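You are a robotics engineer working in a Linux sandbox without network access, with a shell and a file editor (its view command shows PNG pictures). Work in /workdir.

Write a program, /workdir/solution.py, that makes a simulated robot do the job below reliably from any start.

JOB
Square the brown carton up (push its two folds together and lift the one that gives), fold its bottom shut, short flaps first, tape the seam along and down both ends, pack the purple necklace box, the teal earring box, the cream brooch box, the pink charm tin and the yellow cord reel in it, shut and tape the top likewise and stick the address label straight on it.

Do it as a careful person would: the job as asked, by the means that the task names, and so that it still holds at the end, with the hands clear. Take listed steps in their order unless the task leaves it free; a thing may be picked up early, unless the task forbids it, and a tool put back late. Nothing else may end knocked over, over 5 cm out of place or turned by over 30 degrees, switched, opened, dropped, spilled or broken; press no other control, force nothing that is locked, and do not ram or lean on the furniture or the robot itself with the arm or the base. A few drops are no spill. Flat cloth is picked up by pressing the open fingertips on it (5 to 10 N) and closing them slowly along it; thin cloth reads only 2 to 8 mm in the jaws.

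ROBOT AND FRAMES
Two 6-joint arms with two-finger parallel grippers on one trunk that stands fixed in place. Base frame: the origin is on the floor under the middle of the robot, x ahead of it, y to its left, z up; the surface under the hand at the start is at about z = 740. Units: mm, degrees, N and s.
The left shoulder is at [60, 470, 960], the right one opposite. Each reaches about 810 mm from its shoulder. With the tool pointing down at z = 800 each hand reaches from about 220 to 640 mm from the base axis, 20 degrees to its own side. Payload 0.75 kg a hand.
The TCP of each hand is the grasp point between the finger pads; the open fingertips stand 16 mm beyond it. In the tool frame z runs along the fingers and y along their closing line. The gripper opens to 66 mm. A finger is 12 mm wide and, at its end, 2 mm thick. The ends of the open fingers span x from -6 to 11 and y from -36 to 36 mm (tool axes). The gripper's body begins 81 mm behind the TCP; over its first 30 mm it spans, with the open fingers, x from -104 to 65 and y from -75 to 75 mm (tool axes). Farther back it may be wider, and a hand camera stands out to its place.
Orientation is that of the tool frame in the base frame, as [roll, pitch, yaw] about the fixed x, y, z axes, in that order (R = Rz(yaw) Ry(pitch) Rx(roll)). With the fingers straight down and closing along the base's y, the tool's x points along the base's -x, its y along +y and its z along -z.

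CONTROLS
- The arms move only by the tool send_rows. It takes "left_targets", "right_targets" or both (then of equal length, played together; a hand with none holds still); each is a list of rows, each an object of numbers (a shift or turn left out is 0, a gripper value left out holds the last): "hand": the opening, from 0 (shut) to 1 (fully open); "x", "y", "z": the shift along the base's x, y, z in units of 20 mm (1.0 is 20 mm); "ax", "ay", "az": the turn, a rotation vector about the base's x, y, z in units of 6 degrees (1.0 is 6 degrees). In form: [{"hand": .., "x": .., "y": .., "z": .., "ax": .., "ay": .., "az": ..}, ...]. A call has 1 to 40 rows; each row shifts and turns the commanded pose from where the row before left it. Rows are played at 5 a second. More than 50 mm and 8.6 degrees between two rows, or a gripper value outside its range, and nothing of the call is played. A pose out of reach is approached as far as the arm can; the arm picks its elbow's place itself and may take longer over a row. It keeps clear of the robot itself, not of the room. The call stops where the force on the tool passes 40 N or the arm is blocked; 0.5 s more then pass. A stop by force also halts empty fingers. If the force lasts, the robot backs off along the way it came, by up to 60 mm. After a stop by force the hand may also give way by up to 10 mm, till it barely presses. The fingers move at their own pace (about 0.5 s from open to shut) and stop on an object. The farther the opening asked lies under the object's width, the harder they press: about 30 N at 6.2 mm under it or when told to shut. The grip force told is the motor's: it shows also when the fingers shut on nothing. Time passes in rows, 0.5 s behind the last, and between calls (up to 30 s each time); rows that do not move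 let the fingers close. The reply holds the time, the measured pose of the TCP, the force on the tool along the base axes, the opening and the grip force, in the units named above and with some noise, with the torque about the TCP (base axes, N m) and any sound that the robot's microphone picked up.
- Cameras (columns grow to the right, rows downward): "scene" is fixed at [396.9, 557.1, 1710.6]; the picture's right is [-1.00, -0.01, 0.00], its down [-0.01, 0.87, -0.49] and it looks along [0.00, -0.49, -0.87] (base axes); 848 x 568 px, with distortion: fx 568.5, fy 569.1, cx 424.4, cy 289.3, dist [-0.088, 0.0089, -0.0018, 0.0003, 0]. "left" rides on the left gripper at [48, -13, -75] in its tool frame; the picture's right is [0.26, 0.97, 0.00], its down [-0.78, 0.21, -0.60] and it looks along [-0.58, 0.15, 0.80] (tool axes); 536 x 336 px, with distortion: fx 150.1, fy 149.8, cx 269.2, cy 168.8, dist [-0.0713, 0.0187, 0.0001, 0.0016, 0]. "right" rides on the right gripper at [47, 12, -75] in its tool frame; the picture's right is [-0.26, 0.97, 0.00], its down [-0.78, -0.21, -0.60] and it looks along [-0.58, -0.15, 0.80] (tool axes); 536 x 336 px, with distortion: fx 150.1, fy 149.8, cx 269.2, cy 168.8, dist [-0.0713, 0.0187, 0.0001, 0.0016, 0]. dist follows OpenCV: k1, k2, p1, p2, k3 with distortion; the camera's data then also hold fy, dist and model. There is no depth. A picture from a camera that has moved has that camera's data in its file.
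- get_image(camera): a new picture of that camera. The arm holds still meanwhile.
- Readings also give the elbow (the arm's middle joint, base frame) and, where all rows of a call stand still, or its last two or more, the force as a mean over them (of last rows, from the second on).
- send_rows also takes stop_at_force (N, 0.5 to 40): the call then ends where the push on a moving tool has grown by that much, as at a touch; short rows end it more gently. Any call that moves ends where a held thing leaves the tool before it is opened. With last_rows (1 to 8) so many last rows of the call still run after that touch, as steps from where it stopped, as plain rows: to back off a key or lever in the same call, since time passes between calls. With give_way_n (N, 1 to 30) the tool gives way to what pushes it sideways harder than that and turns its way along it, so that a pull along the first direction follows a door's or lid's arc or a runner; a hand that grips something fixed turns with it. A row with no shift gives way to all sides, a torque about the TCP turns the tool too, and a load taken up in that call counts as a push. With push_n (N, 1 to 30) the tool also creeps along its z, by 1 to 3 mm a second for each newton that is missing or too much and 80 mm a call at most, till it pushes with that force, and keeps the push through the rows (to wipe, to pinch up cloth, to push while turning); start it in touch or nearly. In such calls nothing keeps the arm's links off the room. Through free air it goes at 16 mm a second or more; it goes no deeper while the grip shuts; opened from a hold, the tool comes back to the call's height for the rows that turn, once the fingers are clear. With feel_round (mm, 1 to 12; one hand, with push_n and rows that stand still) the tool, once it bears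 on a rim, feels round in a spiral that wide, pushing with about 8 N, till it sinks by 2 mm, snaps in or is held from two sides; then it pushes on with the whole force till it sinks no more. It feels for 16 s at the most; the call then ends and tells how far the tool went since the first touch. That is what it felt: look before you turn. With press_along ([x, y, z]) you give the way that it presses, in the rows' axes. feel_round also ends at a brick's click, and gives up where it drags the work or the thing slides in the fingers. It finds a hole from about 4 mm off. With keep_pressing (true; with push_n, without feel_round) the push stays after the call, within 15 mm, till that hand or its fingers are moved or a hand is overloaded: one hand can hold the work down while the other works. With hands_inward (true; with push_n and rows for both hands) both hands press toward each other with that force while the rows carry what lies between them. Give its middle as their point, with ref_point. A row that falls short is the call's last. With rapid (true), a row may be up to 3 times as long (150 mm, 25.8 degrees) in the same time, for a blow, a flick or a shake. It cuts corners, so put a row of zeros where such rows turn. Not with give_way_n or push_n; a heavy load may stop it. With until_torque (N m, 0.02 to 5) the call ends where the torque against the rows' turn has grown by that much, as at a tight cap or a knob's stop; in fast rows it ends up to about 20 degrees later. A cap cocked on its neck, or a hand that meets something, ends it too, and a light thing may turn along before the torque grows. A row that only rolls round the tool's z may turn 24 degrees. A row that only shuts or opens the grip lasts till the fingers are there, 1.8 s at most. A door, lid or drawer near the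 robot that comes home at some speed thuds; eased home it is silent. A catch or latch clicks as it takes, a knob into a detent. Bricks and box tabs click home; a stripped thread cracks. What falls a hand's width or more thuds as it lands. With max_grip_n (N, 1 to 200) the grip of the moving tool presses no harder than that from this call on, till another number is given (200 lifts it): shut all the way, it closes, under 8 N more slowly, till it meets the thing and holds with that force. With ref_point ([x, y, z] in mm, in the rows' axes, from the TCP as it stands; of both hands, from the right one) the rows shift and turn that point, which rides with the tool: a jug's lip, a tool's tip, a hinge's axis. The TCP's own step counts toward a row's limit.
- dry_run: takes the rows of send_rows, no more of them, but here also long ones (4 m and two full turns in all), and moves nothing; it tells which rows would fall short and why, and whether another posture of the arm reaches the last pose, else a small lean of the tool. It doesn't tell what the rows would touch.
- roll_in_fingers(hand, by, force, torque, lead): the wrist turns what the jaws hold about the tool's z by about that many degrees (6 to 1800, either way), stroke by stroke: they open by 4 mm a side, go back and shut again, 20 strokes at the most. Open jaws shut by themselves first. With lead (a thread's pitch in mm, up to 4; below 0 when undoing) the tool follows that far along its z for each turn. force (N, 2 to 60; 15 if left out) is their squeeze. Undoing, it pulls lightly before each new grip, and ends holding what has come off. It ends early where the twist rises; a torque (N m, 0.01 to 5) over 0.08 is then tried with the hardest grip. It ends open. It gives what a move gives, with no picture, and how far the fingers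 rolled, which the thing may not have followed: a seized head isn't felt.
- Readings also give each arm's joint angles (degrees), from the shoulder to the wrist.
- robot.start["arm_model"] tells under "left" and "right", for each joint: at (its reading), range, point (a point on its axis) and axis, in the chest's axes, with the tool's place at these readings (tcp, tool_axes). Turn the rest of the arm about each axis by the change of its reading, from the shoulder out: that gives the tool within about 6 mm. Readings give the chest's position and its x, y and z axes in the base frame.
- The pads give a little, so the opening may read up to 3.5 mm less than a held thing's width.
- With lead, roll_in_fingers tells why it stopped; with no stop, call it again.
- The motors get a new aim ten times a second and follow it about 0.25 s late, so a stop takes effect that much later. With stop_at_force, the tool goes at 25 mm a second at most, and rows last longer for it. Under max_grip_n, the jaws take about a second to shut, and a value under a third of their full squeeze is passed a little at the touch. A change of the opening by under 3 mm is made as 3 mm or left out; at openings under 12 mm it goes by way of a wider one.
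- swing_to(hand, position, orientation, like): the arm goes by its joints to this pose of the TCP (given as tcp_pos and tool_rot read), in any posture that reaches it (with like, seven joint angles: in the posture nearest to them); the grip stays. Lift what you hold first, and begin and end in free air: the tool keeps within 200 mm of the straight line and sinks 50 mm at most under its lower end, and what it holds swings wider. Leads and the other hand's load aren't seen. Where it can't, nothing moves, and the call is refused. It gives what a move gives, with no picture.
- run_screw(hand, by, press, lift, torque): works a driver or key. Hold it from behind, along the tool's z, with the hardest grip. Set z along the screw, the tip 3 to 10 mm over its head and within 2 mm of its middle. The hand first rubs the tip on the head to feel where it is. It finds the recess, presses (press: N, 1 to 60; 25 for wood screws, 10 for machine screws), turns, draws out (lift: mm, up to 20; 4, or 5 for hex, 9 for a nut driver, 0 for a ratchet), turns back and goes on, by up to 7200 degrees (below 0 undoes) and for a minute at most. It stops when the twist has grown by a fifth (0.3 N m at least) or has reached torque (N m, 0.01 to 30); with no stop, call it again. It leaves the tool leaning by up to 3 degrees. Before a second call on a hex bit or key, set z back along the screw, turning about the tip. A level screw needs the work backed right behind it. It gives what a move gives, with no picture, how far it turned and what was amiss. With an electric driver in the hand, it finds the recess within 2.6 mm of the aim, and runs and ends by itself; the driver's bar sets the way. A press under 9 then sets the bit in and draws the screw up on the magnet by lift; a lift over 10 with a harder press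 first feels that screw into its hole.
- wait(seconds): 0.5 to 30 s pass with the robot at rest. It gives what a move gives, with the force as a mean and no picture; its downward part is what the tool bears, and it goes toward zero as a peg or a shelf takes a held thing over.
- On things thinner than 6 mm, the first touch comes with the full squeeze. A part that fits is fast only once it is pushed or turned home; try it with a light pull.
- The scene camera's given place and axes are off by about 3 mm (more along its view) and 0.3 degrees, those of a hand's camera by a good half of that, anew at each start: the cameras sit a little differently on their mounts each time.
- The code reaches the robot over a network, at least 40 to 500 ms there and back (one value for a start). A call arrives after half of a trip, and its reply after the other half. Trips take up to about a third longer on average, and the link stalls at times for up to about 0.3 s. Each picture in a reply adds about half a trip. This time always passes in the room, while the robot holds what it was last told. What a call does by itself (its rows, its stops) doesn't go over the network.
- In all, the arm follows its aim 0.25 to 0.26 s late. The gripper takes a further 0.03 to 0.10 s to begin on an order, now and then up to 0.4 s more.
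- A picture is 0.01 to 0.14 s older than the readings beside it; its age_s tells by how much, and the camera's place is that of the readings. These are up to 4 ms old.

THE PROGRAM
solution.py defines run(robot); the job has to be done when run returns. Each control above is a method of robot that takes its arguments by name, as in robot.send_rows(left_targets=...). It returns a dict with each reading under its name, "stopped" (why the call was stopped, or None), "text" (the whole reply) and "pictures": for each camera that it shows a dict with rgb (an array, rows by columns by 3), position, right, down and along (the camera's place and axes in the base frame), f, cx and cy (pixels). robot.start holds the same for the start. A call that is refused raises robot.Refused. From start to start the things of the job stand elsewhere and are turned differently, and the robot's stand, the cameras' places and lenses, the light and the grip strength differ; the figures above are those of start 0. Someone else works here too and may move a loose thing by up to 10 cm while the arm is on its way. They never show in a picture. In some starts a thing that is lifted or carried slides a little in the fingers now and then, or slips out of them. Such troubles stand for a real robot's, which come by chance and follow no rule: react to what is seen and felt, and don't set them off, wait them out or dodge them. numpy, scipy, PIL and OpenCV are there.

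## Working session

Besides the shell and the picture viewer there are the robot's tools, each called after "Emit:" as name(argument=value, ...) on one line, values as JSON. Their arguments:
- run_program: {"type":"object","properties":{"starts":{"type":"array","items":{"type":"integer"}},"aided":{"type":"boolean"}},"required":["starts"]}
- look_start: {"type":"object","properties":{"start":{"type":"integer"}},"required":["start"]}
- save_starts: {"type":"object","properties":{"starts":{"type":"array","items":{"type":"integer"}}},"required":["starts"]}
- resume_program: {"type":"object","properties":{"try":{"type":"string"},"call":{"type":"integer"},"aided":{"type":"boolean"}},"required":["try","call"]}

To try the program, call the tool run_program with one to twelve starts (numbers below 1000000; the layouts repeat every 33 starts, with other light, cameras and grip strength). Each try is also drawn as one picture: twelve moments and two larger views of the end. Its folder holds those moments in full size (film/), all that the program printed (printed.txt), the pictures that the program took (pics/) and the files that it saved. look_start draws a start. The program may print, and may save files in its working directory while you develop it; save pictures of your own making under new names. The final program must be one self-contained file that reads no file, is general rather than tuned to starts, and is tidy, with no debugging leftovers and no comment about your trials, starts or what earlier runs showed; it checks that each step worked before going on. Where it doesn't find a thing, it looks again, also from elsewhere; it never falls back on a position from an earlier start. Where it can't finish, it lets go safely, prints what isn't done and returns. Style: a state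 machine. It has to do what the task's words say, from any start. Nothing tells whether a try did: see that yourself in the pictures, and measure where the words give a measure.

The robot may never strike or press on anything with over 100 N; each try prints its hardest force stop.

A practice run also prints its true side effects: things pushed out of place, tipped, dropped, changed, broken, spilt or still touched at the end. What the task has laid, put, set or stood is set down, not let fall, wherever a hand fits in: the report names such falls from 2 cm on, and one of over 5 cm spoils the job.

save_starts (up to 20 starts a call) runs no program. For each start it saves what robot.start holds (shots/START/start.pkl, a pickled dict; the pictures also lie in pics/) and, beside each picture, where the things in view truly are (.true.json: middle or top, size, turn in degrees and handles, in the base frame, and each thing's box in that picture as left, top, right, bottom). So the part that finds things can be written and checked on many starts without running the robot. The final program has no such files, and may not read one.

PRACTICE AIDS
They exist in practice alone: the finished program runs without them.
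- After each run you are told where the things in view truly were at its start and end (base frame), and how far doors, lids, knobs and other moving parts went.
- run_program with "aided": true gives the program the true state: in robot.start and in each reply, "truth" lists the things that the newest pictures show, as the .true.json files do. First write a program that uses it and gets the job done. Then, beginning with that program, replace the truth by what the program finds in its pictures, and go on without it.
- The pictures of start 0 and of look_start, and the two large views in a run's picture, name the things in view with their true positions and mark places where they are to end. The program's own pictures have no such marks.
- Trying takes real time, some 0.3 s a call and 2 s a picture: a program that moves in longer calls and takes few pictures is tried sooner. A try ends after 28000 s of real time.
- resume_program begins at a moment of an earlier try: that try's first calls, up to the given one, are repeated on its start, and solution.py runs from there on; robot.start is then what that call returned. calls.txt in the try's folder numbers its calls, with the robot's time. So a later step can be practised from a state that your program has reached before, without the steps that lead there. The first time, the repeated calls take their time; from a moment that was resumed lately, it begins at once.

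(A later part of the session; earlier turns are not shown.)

Emit:
run_program(starts=[2,4,7,6,8,9,10,11], aided=true)

```text
start 2: the program ran to its end; ended at 1700 s after 859 calls; force stops 1, the hardest at 40 N; side effects: none; picture: runs/093_start2/film.png
truly, at the start (base frame, mm): brown carton middle [468.0, 55.0, 742.0], turned -91.0 degrees; purple necklace box middle [375.0, 452.0, 765.0], turned 1.0 degrees; brown carton inside top [423.0, 57.0, 818.0], turned -91.0 degrees; teal earring box middle [335.0, 348.0, 767.0], turned 1.0 degrees; cream brooch box middle [429.0, 355.0, 766.0], turned 1.0 degrees; pink charm tin middle [342.0, 249.0, 768.0], turned 4.0 degrees; yellow cord reel middle [436.0, 256.0, 769.0], turned 4.0 degrees; address label middle [331.0, -503.0, 815.0], turned -92.0 degrees; brown carton back bottom flap middle [375.0, -92.0, 751.0], turned to 0.0 degrees (shut 90.0, open 0.0); grey project board middle [383.0, 347.0, 745.0], turned 4.0 degrees; brown carton back wall middle [464.0, -94.0, 751.0], turned to 178.0 degrees (shut 90.0, open 0.0); brown carton front bottom flap middle [379.0, 58.0, 742.0], turned to 0.0 degrees (shut 90.0, open 0.0); brown carton left bottom flap middle [384.0, 93.0, 748.0], turned to 0.0 degrees (shut 90.0, open 0.0); brown carton left wall middle [469.0, 91.0, 748.0], turned to 2.0 degrees (shut 90.0, open 0.0); brown carton back top flap middle [553.0, -97.0, 751.0], turned to 0.0 degrees (shut 90.0, open 0.0); brown carton front top flap middle [557.0, 53.0, 742.0], turned to 0.0 degrees (shut 90.0, open 0.0)
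truly, at the end (base frame, mm): brown carton middle [331.0, -101.0, 792.0], turned 142.0 degrees; address label middle [331.0, -503.0, 815.0], turned -92.0 degrees; brown carton front top flap middle [355.0, -71.0, 843.0], turned to 90.3 degrees (shut 90.0, open 0.0); brown carton left top flap middle [433.0, -85.0, 836.0], turned to 94.7 degrees (shut 90.0, open 0.0); brown carton right top flap middle [318.0, 8.0, 836.0], turned to 95.3 degrees (shut 90.0, open 0.0); brown carton back top flap middle [397.0, -6.0, 843.0], turned to 90.4 degrees (shut 90.0, open 0.0); brown carton right wall middle [287.0, 31.0, 792.0], turned to 87.5 degrees (shut 90.0, open 0.0); grey project board middle [383.0, 347.0, 745.0], turned 4.0 degrees; red tape gun middle [464.0, -305.0, 769.0], turned 3.0 degrees; brown carton back wall middle [420.0, 25.0, 792.0], turned to 92.5 degrees (shut 90.0, open 0.0); label feeder middle [357.0, -504.0, 777.0], turned -92.0 degrees
truly, parts that move: brown carton back bottom flap turns from 90 (shut) to 0 (open) degrees: 0 at the start, -0.3 to 90.5 on the way, 90.1 at the end; brown carton back wall turns from 90 (shut) to 0 (open) degrees: 178 at the start, 45 to 178 on the way, 92.5 at the end; brown carton front bottom flap turns from 90 (shut) to 0 (open) degrees: 0 at the start, -0.7 to 90.5 on the way, 90.1 at the end; brown carton left bottom flap turns from 90 (shut) to 0 (open) degrees: 0 at the start, -0.7 to 161.1 on the way, 89.7 at the end; brown carton left wall turns from 90 (shut) to 0 (open) degrees: 2 at the start, 2 to 135 on the way, 87.5 at the end; brown carton back top flap turns from 90 (shut) to 0 (open) degrees: 0 at the start, -118 to 90.5 on the way, 90.4 at the end; brown carton front top flap turns from 90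 (shut) to 0 (open) degrees: 0 at the start, -114.7 to 90.4 on the way, 90.3 at the end; brown carton left top flap turns from 90 (shut) to 0 (open) degrees: 0 at the start, 0 to 158.8 on the way, 94.7 at the end
None [-1] 5 False

start 4: the program ran to its end; ended at 1058 s after 473 calls; force stops 0; side effects: none; picture: runs/093_start4/film.png
truly, at the start (base frame, mm): brown carton middle [480.0, -10.0, 742.0], turned -90.0 degrees; purple necklace box middle [348.0, 214.0, 765.0], turned 88.0 degrees; brown carton inside top [435.0, -10.0, 818.0], turned -90.0 degrees; teal earring box middle [449.0, 167.0, 767.0], turned 88.0 degrees; cream brooch box middle [447.0, 261.0, 766.0], turned 88.0 degrees; pink charm tin middle [549.0, 168.0, 768.0], turned 91.0 degrees; yellow cord reel middle [547.0, 262.0, 769.0], turned 91.0 degrees; address label middle [404.0, -510.0, 815.0], turned -90.0 degrees; brown carton back bottom flap middle [391.0, -160.0, 751.0], turned to 0.0 degrees (shut 90.0, open 0.0); brown carton front bottom flap middle [391.0, -10.0, 742.0], turned to 0.0 degrees (shut 90.0, open 0.0); brown carton back wall middle [480.0, -160.0, 751.0], turned to 178.0 degrees (shut 90.0, open 0.0); brown carton left bottom flap middle [395.0, 25.0, 748.0], turned to 0.0 degrees (shut 90.0, open 0.0); grey project board middle [453.0, 215.0, 745.0], turned 91.0 degrees; brown carton left wall middle [480.0, 25.0, 748.0], turned to 2.0 degrees (shut 90.0, open 0.0); brown carton back top flap middle [569.0, -160.0, 751.0], turned to 0.0 degrees (shut 90.0, open 0.0); brown carton front top flap middle [569.0, -10.0, 742.0], turned to 0.0 degrees (shut 90.0, open 0.0)
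truly, at the end (base frame, mm): brown carton middle [329.0, -101.0, 866.0], turned -36.0 degrees; purple necklace box middle [348.0, 214.0, 765.0], turned 88.0 degrees; brown carton inside top [374.0, -38.0, 911.0], turned -36.0 degrees; teal earring box middle [449.0, 167.0, 767.0], turned 88.0 degrees; cream brooch box middle [447.0, 261.0, 766.0], turned 88.0 degrees; pink charm tin middle [549.0, 168.0, 768.0], turned 91.0 degrees; yellow cord reel middle [547.0, 262.0, 769.0], turned 91.0 degrees; address label middle [404.0, -510.0, 815.0], turned -90.0 degrees; brown carton front bottom flap middle [351.0, -69.0, 917.0], turned to 90.3 degrees (shut 90.0, open 0.0); brown carton right bottom flap middle [436.0, -82.0, 910.0], turned to 94.7 degrees (shut 90.0, open 0.0); brown carton left bottom flap middle [315.0, 3.0, 910.0], turned to 95.3 degrees (shut 90.0, open 0.0); brown carton back bottom flap middle [400.0, -9.0, 917.0], turned to 90.4 degrees (shut 90.0, open 0.0); brown carton right wall middle [467.0, -105.0, 866.0], turned to 88.2 degrees (shut 90.0, open 0.0); brown carton left wall middle [285.0, 26.0, 866.0], turned to 88.2 degrees (shut 90.0, open 0.0); brown carton back wall middle [422.0, 22.0, 866.0], turned to 91.8 degrees (shut 90.0, open 0.0); brown carton front top flap middle [329.0, -101.0, 778.0], turned to -0.6 degrees (shut 90.0, open 0.0)
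truly, parts that move: brown carton back bottom flap turns from 90 (shut) to 0 (open) degrees: 0 at the start, 0 to 90.5 on the way, 90.4 at the end; brown carton front bottom flap turns from 90 (shut) to 0 (open) degrees: 0 at the start, 0 to 90.5 on the way, 90.3 at the end; brown carton back wall turns from 90 (shut) to 0 (open) degrees: 178 at the start, 45 to 178 on the way, 91.8 at the end; brown carton left bottom flap turns from 90 (shut) to 0 (open) degrees: 0 at the start, -0.3 to 160 on the way, 95.3 at the end; brown carton left wall turns from 90 (shut) to 0 (open) degrees: 2 at the start, 2 to 135 on the way, 88.2 at the end; brown carton back top flap turns from 90 (shut) to 0 (open) degrees: 0 at the start, -0.3 to 3.6 on the way, 1.7 at the end; brown carton front top flap turns from 90 (shut) to 0 (open) degrees: 0 at the start, -2.3 to 5.6 on the way, -0.6 at the end; brown carton left top flap turns from 90 (shut) to 0 (open) degrees: 0 at the start, 0 to 1.6 on the way, 0.2 at the end
None [] 0 False

start 7: the program ran to its end; ended at 1776 s after 855 calls; force stops 0; side effects: none; picture: runs/093_start7/film.png
truly, at the start (base frame, mm): brown carton middle [456.0, 14.0, 742.0], turned -82.0 degrees; purple necklace box middle [607.0, 267.0, 765.0], turned -132.0 degrees; brown carton inside top [412.0, 8.0, 818.0], turned -82.0 degrees; teal earring box middle [559.0, 368.0, 767.0], turned -132.0 degrees; cream brooch box middle [500.0, 295.0, 766.0], turned -132.0 degrees; pink charm tin middle [481.0, 430.0, 768.0], turned -129.0 degrees; yellow cord reel middle [422.0, 357.0, 769.0], turned -129.0 degrees; address label middle [376.0, -467.0, 815.0], turned -104.0 degrees; brown carton back bottom flap middle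 [389.0, -146.0, 751.0], turned to 0.0 degrees (shut 90.0, open 0.0); brown carton front bottom flap middle [368.0, 2.0, 742.0], turned to 0.0 degrees (shut 90.0, open 0.0); brown carton back wall middle [477.0, -134.0, 751.0], turned to 178.0 degrees (shut 90.0, open 0.0); brown carton left bottom flap middle [368.0, 38.0, 748.0], turned to 0.0 degrees (shut 90.0, open 0.0); grey project board middle [525.0, 333.0, 745.0], turned -129.0 degrees; brown carton left wall middle [452.0, 49.0, 748.0], turned to 2.0 degrees (shut 90.0, open 0.0); red tape gun middle [425.0, -317.0, 769.0], turned -1.0 degrees; brown carton back top flap middle [565.0, -122.0, 751.0], turned to 0.0 degrees (shut 90.0, open 0.0)
truly, at the end (base frame, mm): brown carton middle [339.0, -94.0, 792.0], turned 144.0 degrees; address label middle [397.0, -13.0, 845.0], turned 54.0 degrees; brown carton front top flap middle [361.0, -63.0, 843.0], turned to 90.2 degrees (shut 90.0, open 0.0); brown carton left top flap middle [440.0, -75.0, 836.0], turned to 94.7 degrees (shut 90.0, open 0.0); brown carton right top flap middle [323.0, 15.0, 835.0], turned to 95.7 degrees (shut 90.0, open 0.0); brown carton back top flap middle [402.0, 3.0, 843.0], turned to 90.5 degrees (shut 90.0, open 0.0); red tape gun middle [438.0, -315.0, 769.0], turned -2.0 degrees; brown carton left wall middle [472.0, -96.0, 792.0], turned to 87.5 degrees (shut 90.0, open 0.0); brown carton right wall middle [292.0, 36.0, 792.0], turned to 87.5 degrees (shut 90.0, open 0.0); brown carton back wall middle [425.0, 34.0, 792.0], turned to 92.5 degrees (shut 90.0, open 0.0); label feeder middle [401.0, -474.0, 777.0], turned -104.0 degrees; grey project board middle [525.0, 333.0, 745.0], turned -129.0 degrees
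truly, parts that move: brown carton back bottom flap turns from 90 (shut) to 0 (open) degrees: 0 at the start, 0 to 90.5 on the way, 90 at the end; brown carton front bottom flap turns from 90 (shut) to 0 (open) degrees: 0 at the start, 0 to 90.3 on the way, 90 at the end; brown carton back wall turns from 90 (shut) to 0 (open) degrees: 178 at the start, 45 to 178 on the way, 92.5 at the end; brown carton left bottom flap turns from 90 (shut) to 0 (open) degrees: 0 at the start, 0 to 160.3 on the way, 89.7 at the end; brown carton left wall turns from 90 (shut) to 0 (open) degrees: 2 at the start, 2 to 135 on the way, 87.5 at the end; brown carton back top flap turns from 90 (shut) to 0 (open) degrees: 0 at the start, -114.6 to 90.5 on the way, 90.5 at the end; brown carton left top flap turns from 90 (shut) to 0 (open) degrees: 0 at the start, 0 to 158.7 on the way, 94.7 at the end; brown carton front top flap turns from 90 (shut) to 0 (open) degrees: 0 at the start, -115.7 to 90.4 on the way, 90.2 at the end
None [-1, 1] 5 True

start 6: the program ran to its end; ended at 1829 s after 917 calls; force stops 0; side effects: none; picture: runs/093_start6/film.png
truly, at the start (base frame, mm): brown carton middle [457.0, 46.0, 742.0], turned -125.0 degrees; purple necklace box middle [540.0, 352.0, 765.0], turned -87.0 degrees; brown carton inside top [420.0, 71.0, 818.0], turned -125.0 degrees; teal earring box middle [436.0, 389.0, 767.0], turned -87.0 degrees; cream brooch box middle [446.0, 296.0, 766.0], turned -87.0 degrees; pink charm tin middle [337.0, 379.0, 768.0], turned -84.0 degrees; yellow cord reel middle [346.0, 285.0, 769.0], turned -84.0 degrees; address label middle [314.0, -462.0, 815.0], turned -95.0 degrees; brown carton back bottom flap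 middle [298.0, -26.0, 751.0], turned to 0.0 degrees (shut 90.0, open 0.0); brown carton right bottom flap middle [281.0, -57.0, 744.0], turned to -0.0 degrees (shut 90.0, open 0.0); brown carton back wall middle [370.0, -77.0, 751.0], turned to 178.0 degrees (shut 90.0, open 0.0); grey project board middle [436.0, 341.0, 745.0], turned -84.0 degrees; brown carton back top flap middle [443.0, -128.0, 751.0], turned to 0.0 degrees (shut 90.0, open 0.0); brown carton front bottom flap middle [384.0, 97.0, 742.0], turned to 0.0 degrees (shut 90.0, open 0.0); brown carton left bottom flap middle [407.0, 123.0, 748.0], turned to 0.0 degrees (shut 90.0, open 0.0); brown carton left wall middle [477.0, 74.0, 748.0], turned to 2.0 degrees (shut 90.0, open 0.0)
truly, at the end (base frame, mm): brown carton middle [326.0, -96.0, 792.0], turned 144.0 degrees; address label middle [248.0, -158.0, 740.0], turned -23.0 degrees; brown carton front top flap middle [349.0, -65.0, 843.0], turned to 90.4 degrees (shut 90.0, open 0.0); brown carton left top flap middle [428.0, -76.0, 836.0], turned to 94.3 degrees (shut 90.0, open 0.0); brown carton right top flap middle [309.0, 12.0, 836.0], turned to 95.4 degrees (shut 90.0, open 0.0); brown carton back top flap middle [388.0, 2.0, 843.0], turned to 90.4 degrees (shut 90.0, open 0.0); brown carton right wall middle [277.0, 33.0, 792.0], turned to 87.5 degrees (shut 90.0, open 0.0); red tape gun middle [468.0, -289.0, 769.0], turned 7.0 degrees; grey project board middle [436.0, 341.0, 745.0], turned -84.0 degrees; brown carton back wall middle [410.0, 33.0, 792.0], turned to 92.5 degrees (shut 90.0, open 0.0); label feeder middle [349.0, -465.0, 777.0], turned -96.0 degrees
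truly, parts that move: brown carton back bottom flap turns from 90 (shut) to 0 (open) degrees: 0 at the start, 0 to 90.5 on the way, 90.2 at the end; brown carton right bottom flap turns from 90 (shut) to 0 (open) degrees: -0 at the start, -0 to 159.3 on the way, 89.9 at the end; brown carton back wall turns from 90 (shut) to 0 (open) degrees: 178 at the start, 45 to 178 on the way, 92.5 at the end; brown carton back top flap turns from 90 (shut) to 0 (open) degrees: 0 at the start, -116.4 to 90.5 on the way, 90.4 at the end; brown carton front bottom flap turns from 90 (shut) to 0 (open) degrees: 0 at the start, 0 to 90.5 on the way, 90 at the end; brown carton left bottom flap turns from 90 (shut) to 0 (open) degrees: 0 at the start, -0.4 to 160.6 on the way, 89.7 at the end; brown carton left wall turns from 90 (shut) to 0 (open) degrees: 2 at the start, 2 to 135 on the way, 87.5 at the end; brown carton front top flap turns from 90 (shut) to 0 (open) degrees: 0 at the start, -115.5 to 90.4 on the way, 90.4 at the end
None [-1, 1] 5 False

start 8: the program ran to its end; ended at 3219 s after 1714 calls; force stops 1, the hardest at 40 N; side effects: order carton back top is still touched; picture: runs/093_start8/film.png
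truly, at the start (base frame, mm): brown carton middle [439.0, 102.0, 742.0], turned -79.0 degrees; purple necklace box middle [390.0, 424.0, 765.0], turned 67.0 degrees; brown carton inside top [396.0, 94.0, 818.0], turned -79.0 degrees; teal earring box middle [468.0, 345.0, 767.0], turned 67.0 degrees; cream brooch box middle [499.0, 433.0, 766.0], turned 68.0 degrees; pink charm tin middle [562.0, 311.0, 768.0], turned 70.0 degrees; yellow cord reel middle [594.0, 400.0, 769.0], turned 70.0 degrees; address label middle [447.0, -462.0, 815.0], turned -76.0 degrees; brown carton back bottom flap middle [380.0, -62.0, 751.0], turned to 0.0 degrees (shut 90.0, open 0.0); brown carton front bottom flap middle [352.0, 85.0, 742.0], turned to 0.0 degrees (shut 90.0, open 0.0); brown carton left bottom flap middle [349.0, 121.0, 748.0], turned to 0.0 degrees (shut 90.0, open 0.0); brown carton back wall middle [467.0, -45.0, 751.0], turned to 178.0 degrees (shut 90.0, open 0.0); grey project board middle [489.0, 388.0, 745.0], turned 70.0 degrees; brown carton left wall middle [433.0, 136.0, 748.0], turned to 2.0 degrees (shut 90.0, open 0.0); brown carton back top flap middle [554.0, -29.0, 751.0], turned to 0.0 degrees (shut 90.0, open 0.0); brown carton left top flap middle [516.0, 152.0, 748.0], turned to 0.0 degrees (shut 90.0, open 0.0)
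truly, at the end (base frame, mm): address label middle [318.0, -252.0, 1045.0], turned 108.0 degrees; brown carton left top flap middle [361.0, -258.0, 1114.0], turned to 90.9 degrees (shut 90.0, open 0.0); brown carton back top flap middle [322.0, -205.0, 1064.0], turned to 86.6 degrees (shut 90.0, open 0.0); brown carton front top flap middle [325.0, -279.0, 1041.0], turned to 86.7 degrees (shut 90.0, open 0.0); brown carton left wall middle [419.0, -260.0, 1129.0], turned to 90.2 degrees (shut 90.0, open 0.0); brown carton back wall middle [367.0, -160.0, 1054.0], turned to 89.8 degrees (shut 90.0, open 0.0); brown carton back bottom flap middle [417.0, -187.0, 1022.0], turned to 86.6 degrees (shut 90.0, open 0.0); brown carton right wall middle [324.0, -206.0, 934.0], turned to 90.2 degrees (shut 90.0, open 0.0); red tape gun middle [491.0, -304.0, 769.0], turned -2.0 degrees; label feeder middle [473.0, -456.0, 777.0], turned -76.0 degrees; grey project board middle [489.0, 388.0, 745.0], turned 70.0 degrees
truly, parts that move: brown carton back bottom flap turns from 90 (shut) to 0 (open) degrees: 0 at the start, -1.8 to 90.5 on the way, 86.6 at the end; brown carton front bottom flap turns from 90 (shut) to 0 (open) degrees: 0 at the start, -2.7 to 90.5 on the way, 86.8 at the end; brown carton left bottom flap turns from 90 (shut) to 0 (open) degrees: 0 at the start, -0.3 to 160.5 on the way, 89.7 at the end; brown carton back wall turns from 90 (shut) to 0 (open) degrees: 178 at the start, 45 to 178 on the way, 89.8 at the end; brown carton left wall turns from 90 (shut) to 0 (open) degrees: 2 at the start, 2 to 135 on the way, 90.2 at the end; brown carton back top flap turns from 90 (shut) to 0 (open) degrees: 0 at the start, -113.7 to 90.5 on the way, 86.6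 at the end; brown carton left top flap turns from 90 (shut) to 0 (open) degrees: 0 at the start, -0.1 to 158.3 on the way, 90.9 at the end; brown carton front top flap turns from 90 (shut) to 0 (open) degrees: 0 at the start, -117.9 to 90.4 on the way, 86.7 at the end
None [-1, 1] 5 False

start 9: the program ran to its end; ended at 1641 s after 799 calls; force stops 0; side effects: none; picture: runs/093_start9/film.png
truly, at the start (base frame, mm): brown carton middle [417.0, 33.0, 742.0], turned -69.0 degrees; purple necklace box middle [665.0, 303.0, 765.0], turned -122.0 degrees; brown carton inside top [375.0, 17.0, 818.0], turned -69.0 degrees; teal earring box middle [600.0, 394.0, 767.0], turned -122.0 degrees; cream brooch box middle [555.0, 311.0, 766.0], turned -122.0 degrees; pink charm tin middle [512.0, 442.0, 768.0], turned -119.0 degrees; yellow cord reel middle [467.0, 359.0, 769.0], turned -119.0 degrees; address label middle [428.0, -488.0, 815.0], turned -55.0 degrees; brown carton left bottom flap middle [325.0, 36.0, 748.0], turned to 0.0 degrees (shut 90.0, open 0.0); brown carton front bottom flap middle [334.0, 1.0, 742.0], turned to 0.0 degrees (shut 90.0, open 0.0); brown carton back bottom flap middle [387.0, -139.0, 751.0], turned to 0.0 degrees (shut 90.0, open 0.0); brown carton left wall middle [405.0, 65.0, 748.0], turned to 2.0 degrees (shut 90.0, open 0.0); brown carton back wall middle [470.0, -108.0, 751.0], turned to 178.0 degrees (shut 90.0, open 0.0); brown carton left top flap middle [484.0, 95.0, 748.0], turned to 0.0 degrees (shut 90.0, open 0.0); brown carton front top flap middle [500.0, 64.0, 742.0], turned to 0.0 degrees (shut 90.0, open 0.0); grey project board middle [573.0, 354.0, 745.0], turned -119.0 degrees
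truly, at the end (base frame, mm): brown carton middle [332.0, -95.0, 792.0], turned 145.0 degrees; address label middle [393.0, -14.0, 845.0], turned 56.0 degrees; brown carton front top flap middle [354.0, -64.0, 843.0], turned to 90.3 degrees (shut 90.0, open 0.0); brown carton left top flap middle [433.0, -75.0, 836.0], turned to 94.7 degrees (shut 90.0, open 0.0); brown carton right top flap middle [314.0, 13.0, 836.0], turned to 95.4 degrees (shut 90.0, open 0.0); brown carton back top flap middle [393.0, 2.0, 843.0], turned to 90.4 degrees (shut 90.0, open 0.0); brown carton right wall middle [282.0, 34.0, 792.0], turned to 87.5 degrees (shut 90.0, open 0.0); brown carton back wall middle [415.0, 34.0, 792.0], turned to 92.5 degrees (shut 90.0, open 0.0); red tape gun middle [487.0, -290.0, 769.0], turned 5.0 degrees; label feeder middle [449.0, -473.0, 777.0], turned -55.0 degrees
truly, parts that move: brown carton left bottom flap turns from 90 (shut) to 0 (open) degrees: 0 at the start, 0 to 159.9 on the way, 89.7 at the end; brown carton front bottom flap turns from 90 (shut) to 0 (open) degrees: 0 at the start, -1.6 to 90.5 on the way, 90.1 at the end; brown carton back bottom flap turns from 90 (shut) to 0 (open) degrees: 0 at the start, -1.6 to 90.5 on the way, 90.2 at the end; brown carton left wall turns from 90 (shut) to 0 (open) degrees: 2 at the start, 2 to 135 on the way, 87.5 at the end; brown carton back wall turns from 90 (shut) to 0 (open) degrees: 178 at the start, 45 to 178 on the way, 92.5 at the end; brown carton left top flap turns from 90 (shut) to 0 (open) degrees: 0 at the start, 0 to 158.5 on the way, 94.7 at the end; brown carton front top flap turns from 90 (shut) to 0 (open) degrees: 0 at the start, -117 to 90.4 on the way, 90.3 at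 the end; brown carton back top flap turns from 90 (shut) to 0 (open) degrees: 0 at the start, -116.8 to 90.5 on the way, 90.4 at the end
None [-1, 1] 5 True

start 10: the program ran to its end; ended at 695 s after 369 calls; force stops 6, the hardest at 48 N; side effects: none; picture: runs/093_start10/film.png
truly, at the start (base frame, mm): brown carton middle [380.0, 63.0, 742.0], turned -89.0 degrees; purple necklace box middle [567.0, 317.0, 765.0], turned -113.0 degrees; brown carton inside top [335.0, 63.0, 818.0], turned -89.0 degrees; teal earring box middle [489.0, 396.0, 767.0], turned -113.0 degrees; cream brooch box middle [457.0, 307.0, 766.0], turned -113.0 degrees; pink charm tin middle [395.0, 429.0, 768.0], turned -110.0 degrees; yellow cord reel middle [363.0, 341.0, 769.0], turned -110.0 degrees; address label middle [354.0, -460.0, 815.0], turned -90.0 degrees; grey project board middle [468.0, 352.0, 745.0], turned -110.0 degrees; brown carton front bottom flap middle [291.0, 63.0, 742.0], turned to 0.0 degrees (shut 90.0, open 0.0); brown carton back bottom flap middle [292.0, -87.0, 751.0], turned to 0.0 degrees (shut 90.0, open 0.0); brown carton left bottom flap middle [295.0, 98.0, 748.0], turned to 0.0 degrees (shut 90.0, open 0.0); brown carton back wall middle [381.0, -86.0, 751.0], turned to 178.0 degrees (shut 90.0, open 0.0); brown carton left wall middle [380.0, 99.0, 748.0], turned to 2.0 degrees (shut 90.0, open 0.0); brown carton left top flap middle [465.0, 99.0, 748.0], turned to 0.0 degrees (shut 90.0, open 0.0); brown carton front top flap middle [469.0, 64.0, 742.0], turned to 0.0 degrees (shut 90.0, open 0.0)
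truly, at the end (base frame, mm): brown carton middle [318.0, -101.0, 866.0], turned -35.0 degrees; purple necklace box middle [567.0, 317.0, 765.0], turned -113.0 degrees; brown carton inside top [362.0, -38.0, 911.0], turned -35.0 degrees; teal earring box middle [489.0, 396.0, 767.0], turned -113.0 degrees; cream brooch box middle [457.0, 307.0, 766.0], turned -113.0 degrees; pink charm tin middle [395.0, 429.0, 768.0], turned -110.0 degrees; yellow cord reel middle [363.0, 341.0, 769.0], turned -110.0 degrees; address label middle [354.0, -460.0, 815.0], turned -90.0 degrees; brown carton front bottom flap middle [335.0, -77.0, 941.0], turned to 50.4 degrees (shut 90.0, open 0.0); brown carton right bottom flap middle [426.0, -81.0, 909.0], turned to 95.7 degrees (shut 90.0, open 0.0); brown carton back bottom flap middle [395.0, -3.0, 942.0], turned to 49.3 degrees (shut 90.0, open 0.0); brown carton left bottom flap middle [303.0, 1.0, 910.0], turned to 95.5 degrees (shut 90.0, open 0.0); brown carton right wall middle [456.0, -104.0, 866.0], turned to 87.4 degrees (shut 90.0, open 0.0); brown carton left wall middle [273.0, 24.0, 866.0], turned to 87.4 degrees (shut 90.0, open 0.0); brown carton back wall middle [411.0, 21.0, 866.0], turned to 92.6 degrees (shut 90.0, open 0.0); brown carton front top flap middle [319.0, -100.0, 778.0], turned to 2.1 degrees (shut 90.0, open 0.0)
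truly, parts that move: brown carton front bottom flap turns from 90 (shut) to 0 (open) degrees: 0 at the start, -1.5 to 90.4 on the way, 50.4 at the end; brown carton back bottom flap turns from 90 (shut) to 0 (open) degrees: 0 at the start, -1.5 to 89.1 on the way, 49.3 at the end; brown carton left bottom flap turns from 90 (shut) to 0 (open) degrees: 0 at the start, -0.8 to 159.9 on the way, 95.5 at the end; brown carton back wall turns from 90 (shut) to 0 (open) degrees: 178 at the start, 45 to 178 on the way, 92.6 at the end; brown carton left wall turns from 90 (shut) to 0 (open) degrees: 2 at the start, 2 to 135 on the way, 87.4 at the end; brown carton left top flap turns from 90 (shut) to 0 (open) degrees: 0 at the start, 0 to 0 on the way, 0 at the end; brown carton front top flap turns from 90 (shut) to 0 (open) degrees: 0 at the start, 0 to 2.8 on the way, 2.1 at the end; brown carton back top flap turns from 90 (shut) to 0 (open) degrees: 0 at the start, 0 to 4.5 on the way, 1.1 at the end
None [] 0 False

start 11: the program ran to its end; ended at 5159 s after 1158 calls; force stops 0; side effects: none; picture: runs/093_start11/film.png
truly, at the start (base frame, mm): brown carton middle [421.0, 55.0, 742.0], turned -86.0 degrees; purple necklace box middle [616.0, 483.0, 765.0], turned -15.0 degrees; brown carton inside top [377.0, 52.0, 818.0], turned -86.0 degrees; teal earring box middle [549.0, 395.0, 767.0], turned -15.0 degrees; cream brooch box middle [640.0, 375.0, 766.0], turned -15.0 degrees; pink charm tin middle [528.0, 297.0, 768.0], turned -12.0 degrees; yellow cord reel middle [620.0, 277.0, 769.0], turned -12.0 degrees; address label middle [454.0, -429.0, 815.0], turned -89.0 degrees; brown carton back bottom flap middle [342.0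, -101.0, 751.0], turned to 0.1 degrees (shut 90.0, open 0.0); brown carton front bottom flap middle [332.0, 49.0, 742.0], turned to 0.1 degrees (shut 90.0, open 0.0); brown carton left bottom flap middle [334.0, 84.0, 748.0], turned to 0.1 degrees (shut 90.0, open 0.0); brown carton back wall middle [431.0, -95.0, 751.0], turned to 178.0 degrees (shut 90.0, open 0.0); brown carton left wall middle [419.0, 90.0, 748.0], turned to 2.0 degrees (shut 90.0, open 0.0); brown carton back top flap middle [520.0, -89.0, 751.0], turned to 0.1 degrees (shut 90.0, open 0.0); brown carton front top flap middle [510.0, 61.0, 742.0], turned to 0.1 degrees (shut 90.0, open 0.0); brown carton left top flap middle [503.0, 96.0, 748.0], turned to 0.1 degrees (shut 90.0, open 0.0)
truly, at the end (base frame, mm): brown carton middle [404.0, -58.0, 866.0], turned -130.0 degrees; purple necklace box middle [616.0, 483.0, 765.0], turned -15.0 degrees; brown carton inside top [345.0, -9.0, 822.0], turned -130.0 degrees; teal earring box middle [549.0, 395.0, 767.0], turned -15.0 degrees; cream brooch box middle [640.0, 375.0, 766.0], turned -15.0 degrees; pink charm tin middle [528.0, 297.0, 768.0], turned -12.0 degrees; yellow cord reel middle [620.0, 277.0, 769.0], turned -12.0 degrees; address label middle [454.0, -429.0, 815.0], turned -89.0 degrees; brown carton right top flap middle [258.0, -155.0, 951.0], turned to 0.3 degrees (shut 90.0, open 0.0); brown carton back top flap middle [253.0, -79.0, 955.0], turned to 0.0 degrees (shut 90.0, open 0.0); brown carton front top flap middle [404.0, -58.0, 955.0], turned to 0.4 degrees (shut 90.0, open 0.0); brown carton right wall middle [258.0, -155.0, 866.0], turned to 40.9 degrees (shut 90.0, open 0.0); brown carton left top flap middle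 [399.0, 17.0, 951.0], turned to 0.0 degrees (shut 90.0, open 0.0); brown carton back wall middle [253.0, -79.0, 866.0], turned to 139.1 degrees (shut 90.0, open 0.0); brown carton left wall middle [399.0, 17.0, 866.0], turned to 40.9 degrees (shut 90.0, open 0.0); brown carton right bottom flap middle [258.0, -155.0, 782.0], turned to 0.1 degrees (shut 90.0, open 0.0)
truly, parts that move: brown carton back bottom flap turns from 90 (shut) to 0 (open) degrees: 0.1 at the start, 0.1 to 0.2 on the way, 0.2 at the end; brown carton front bottom flap turns from 90 (shut) to 0 (open) degrees: 0.1 at the start, 0.1 to 1.3 on the way, 1.3 at the end; brown carton left bottom flap turns from 90 (shut) to 0 (open) degrees: 0.1 at the start, -0.2 to 0.1 on the way, -0.2 at the end; brown carton back wall turns from 90 (shut) to 0 (open) degrees: 178 at the start, 98.8 to 178 on the way, 139.1 at the end; brown carton left wall turns from 90 (shut) to 0 (open) degrees: 2 at the start, 2 to 81.2 on the way, 40.9 at the end; brown carton back top flap turns from 90 (shut) to 0 (open) degrees: 0.1 at the start, 0 to 0.1 on the way, 0 at the end; brown carton front top flap turns from 90 (shut) to 0 (open) degrees: 0.1 at the start, 0.1 to 0.4 on the way, 0.4 at the end; brown carton left top flap turns from 90 (shut) to 0 (open) degrees: 0.1 at the start, 0 to 0.1 on the way, 0 at the end
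None [] 0 False
```

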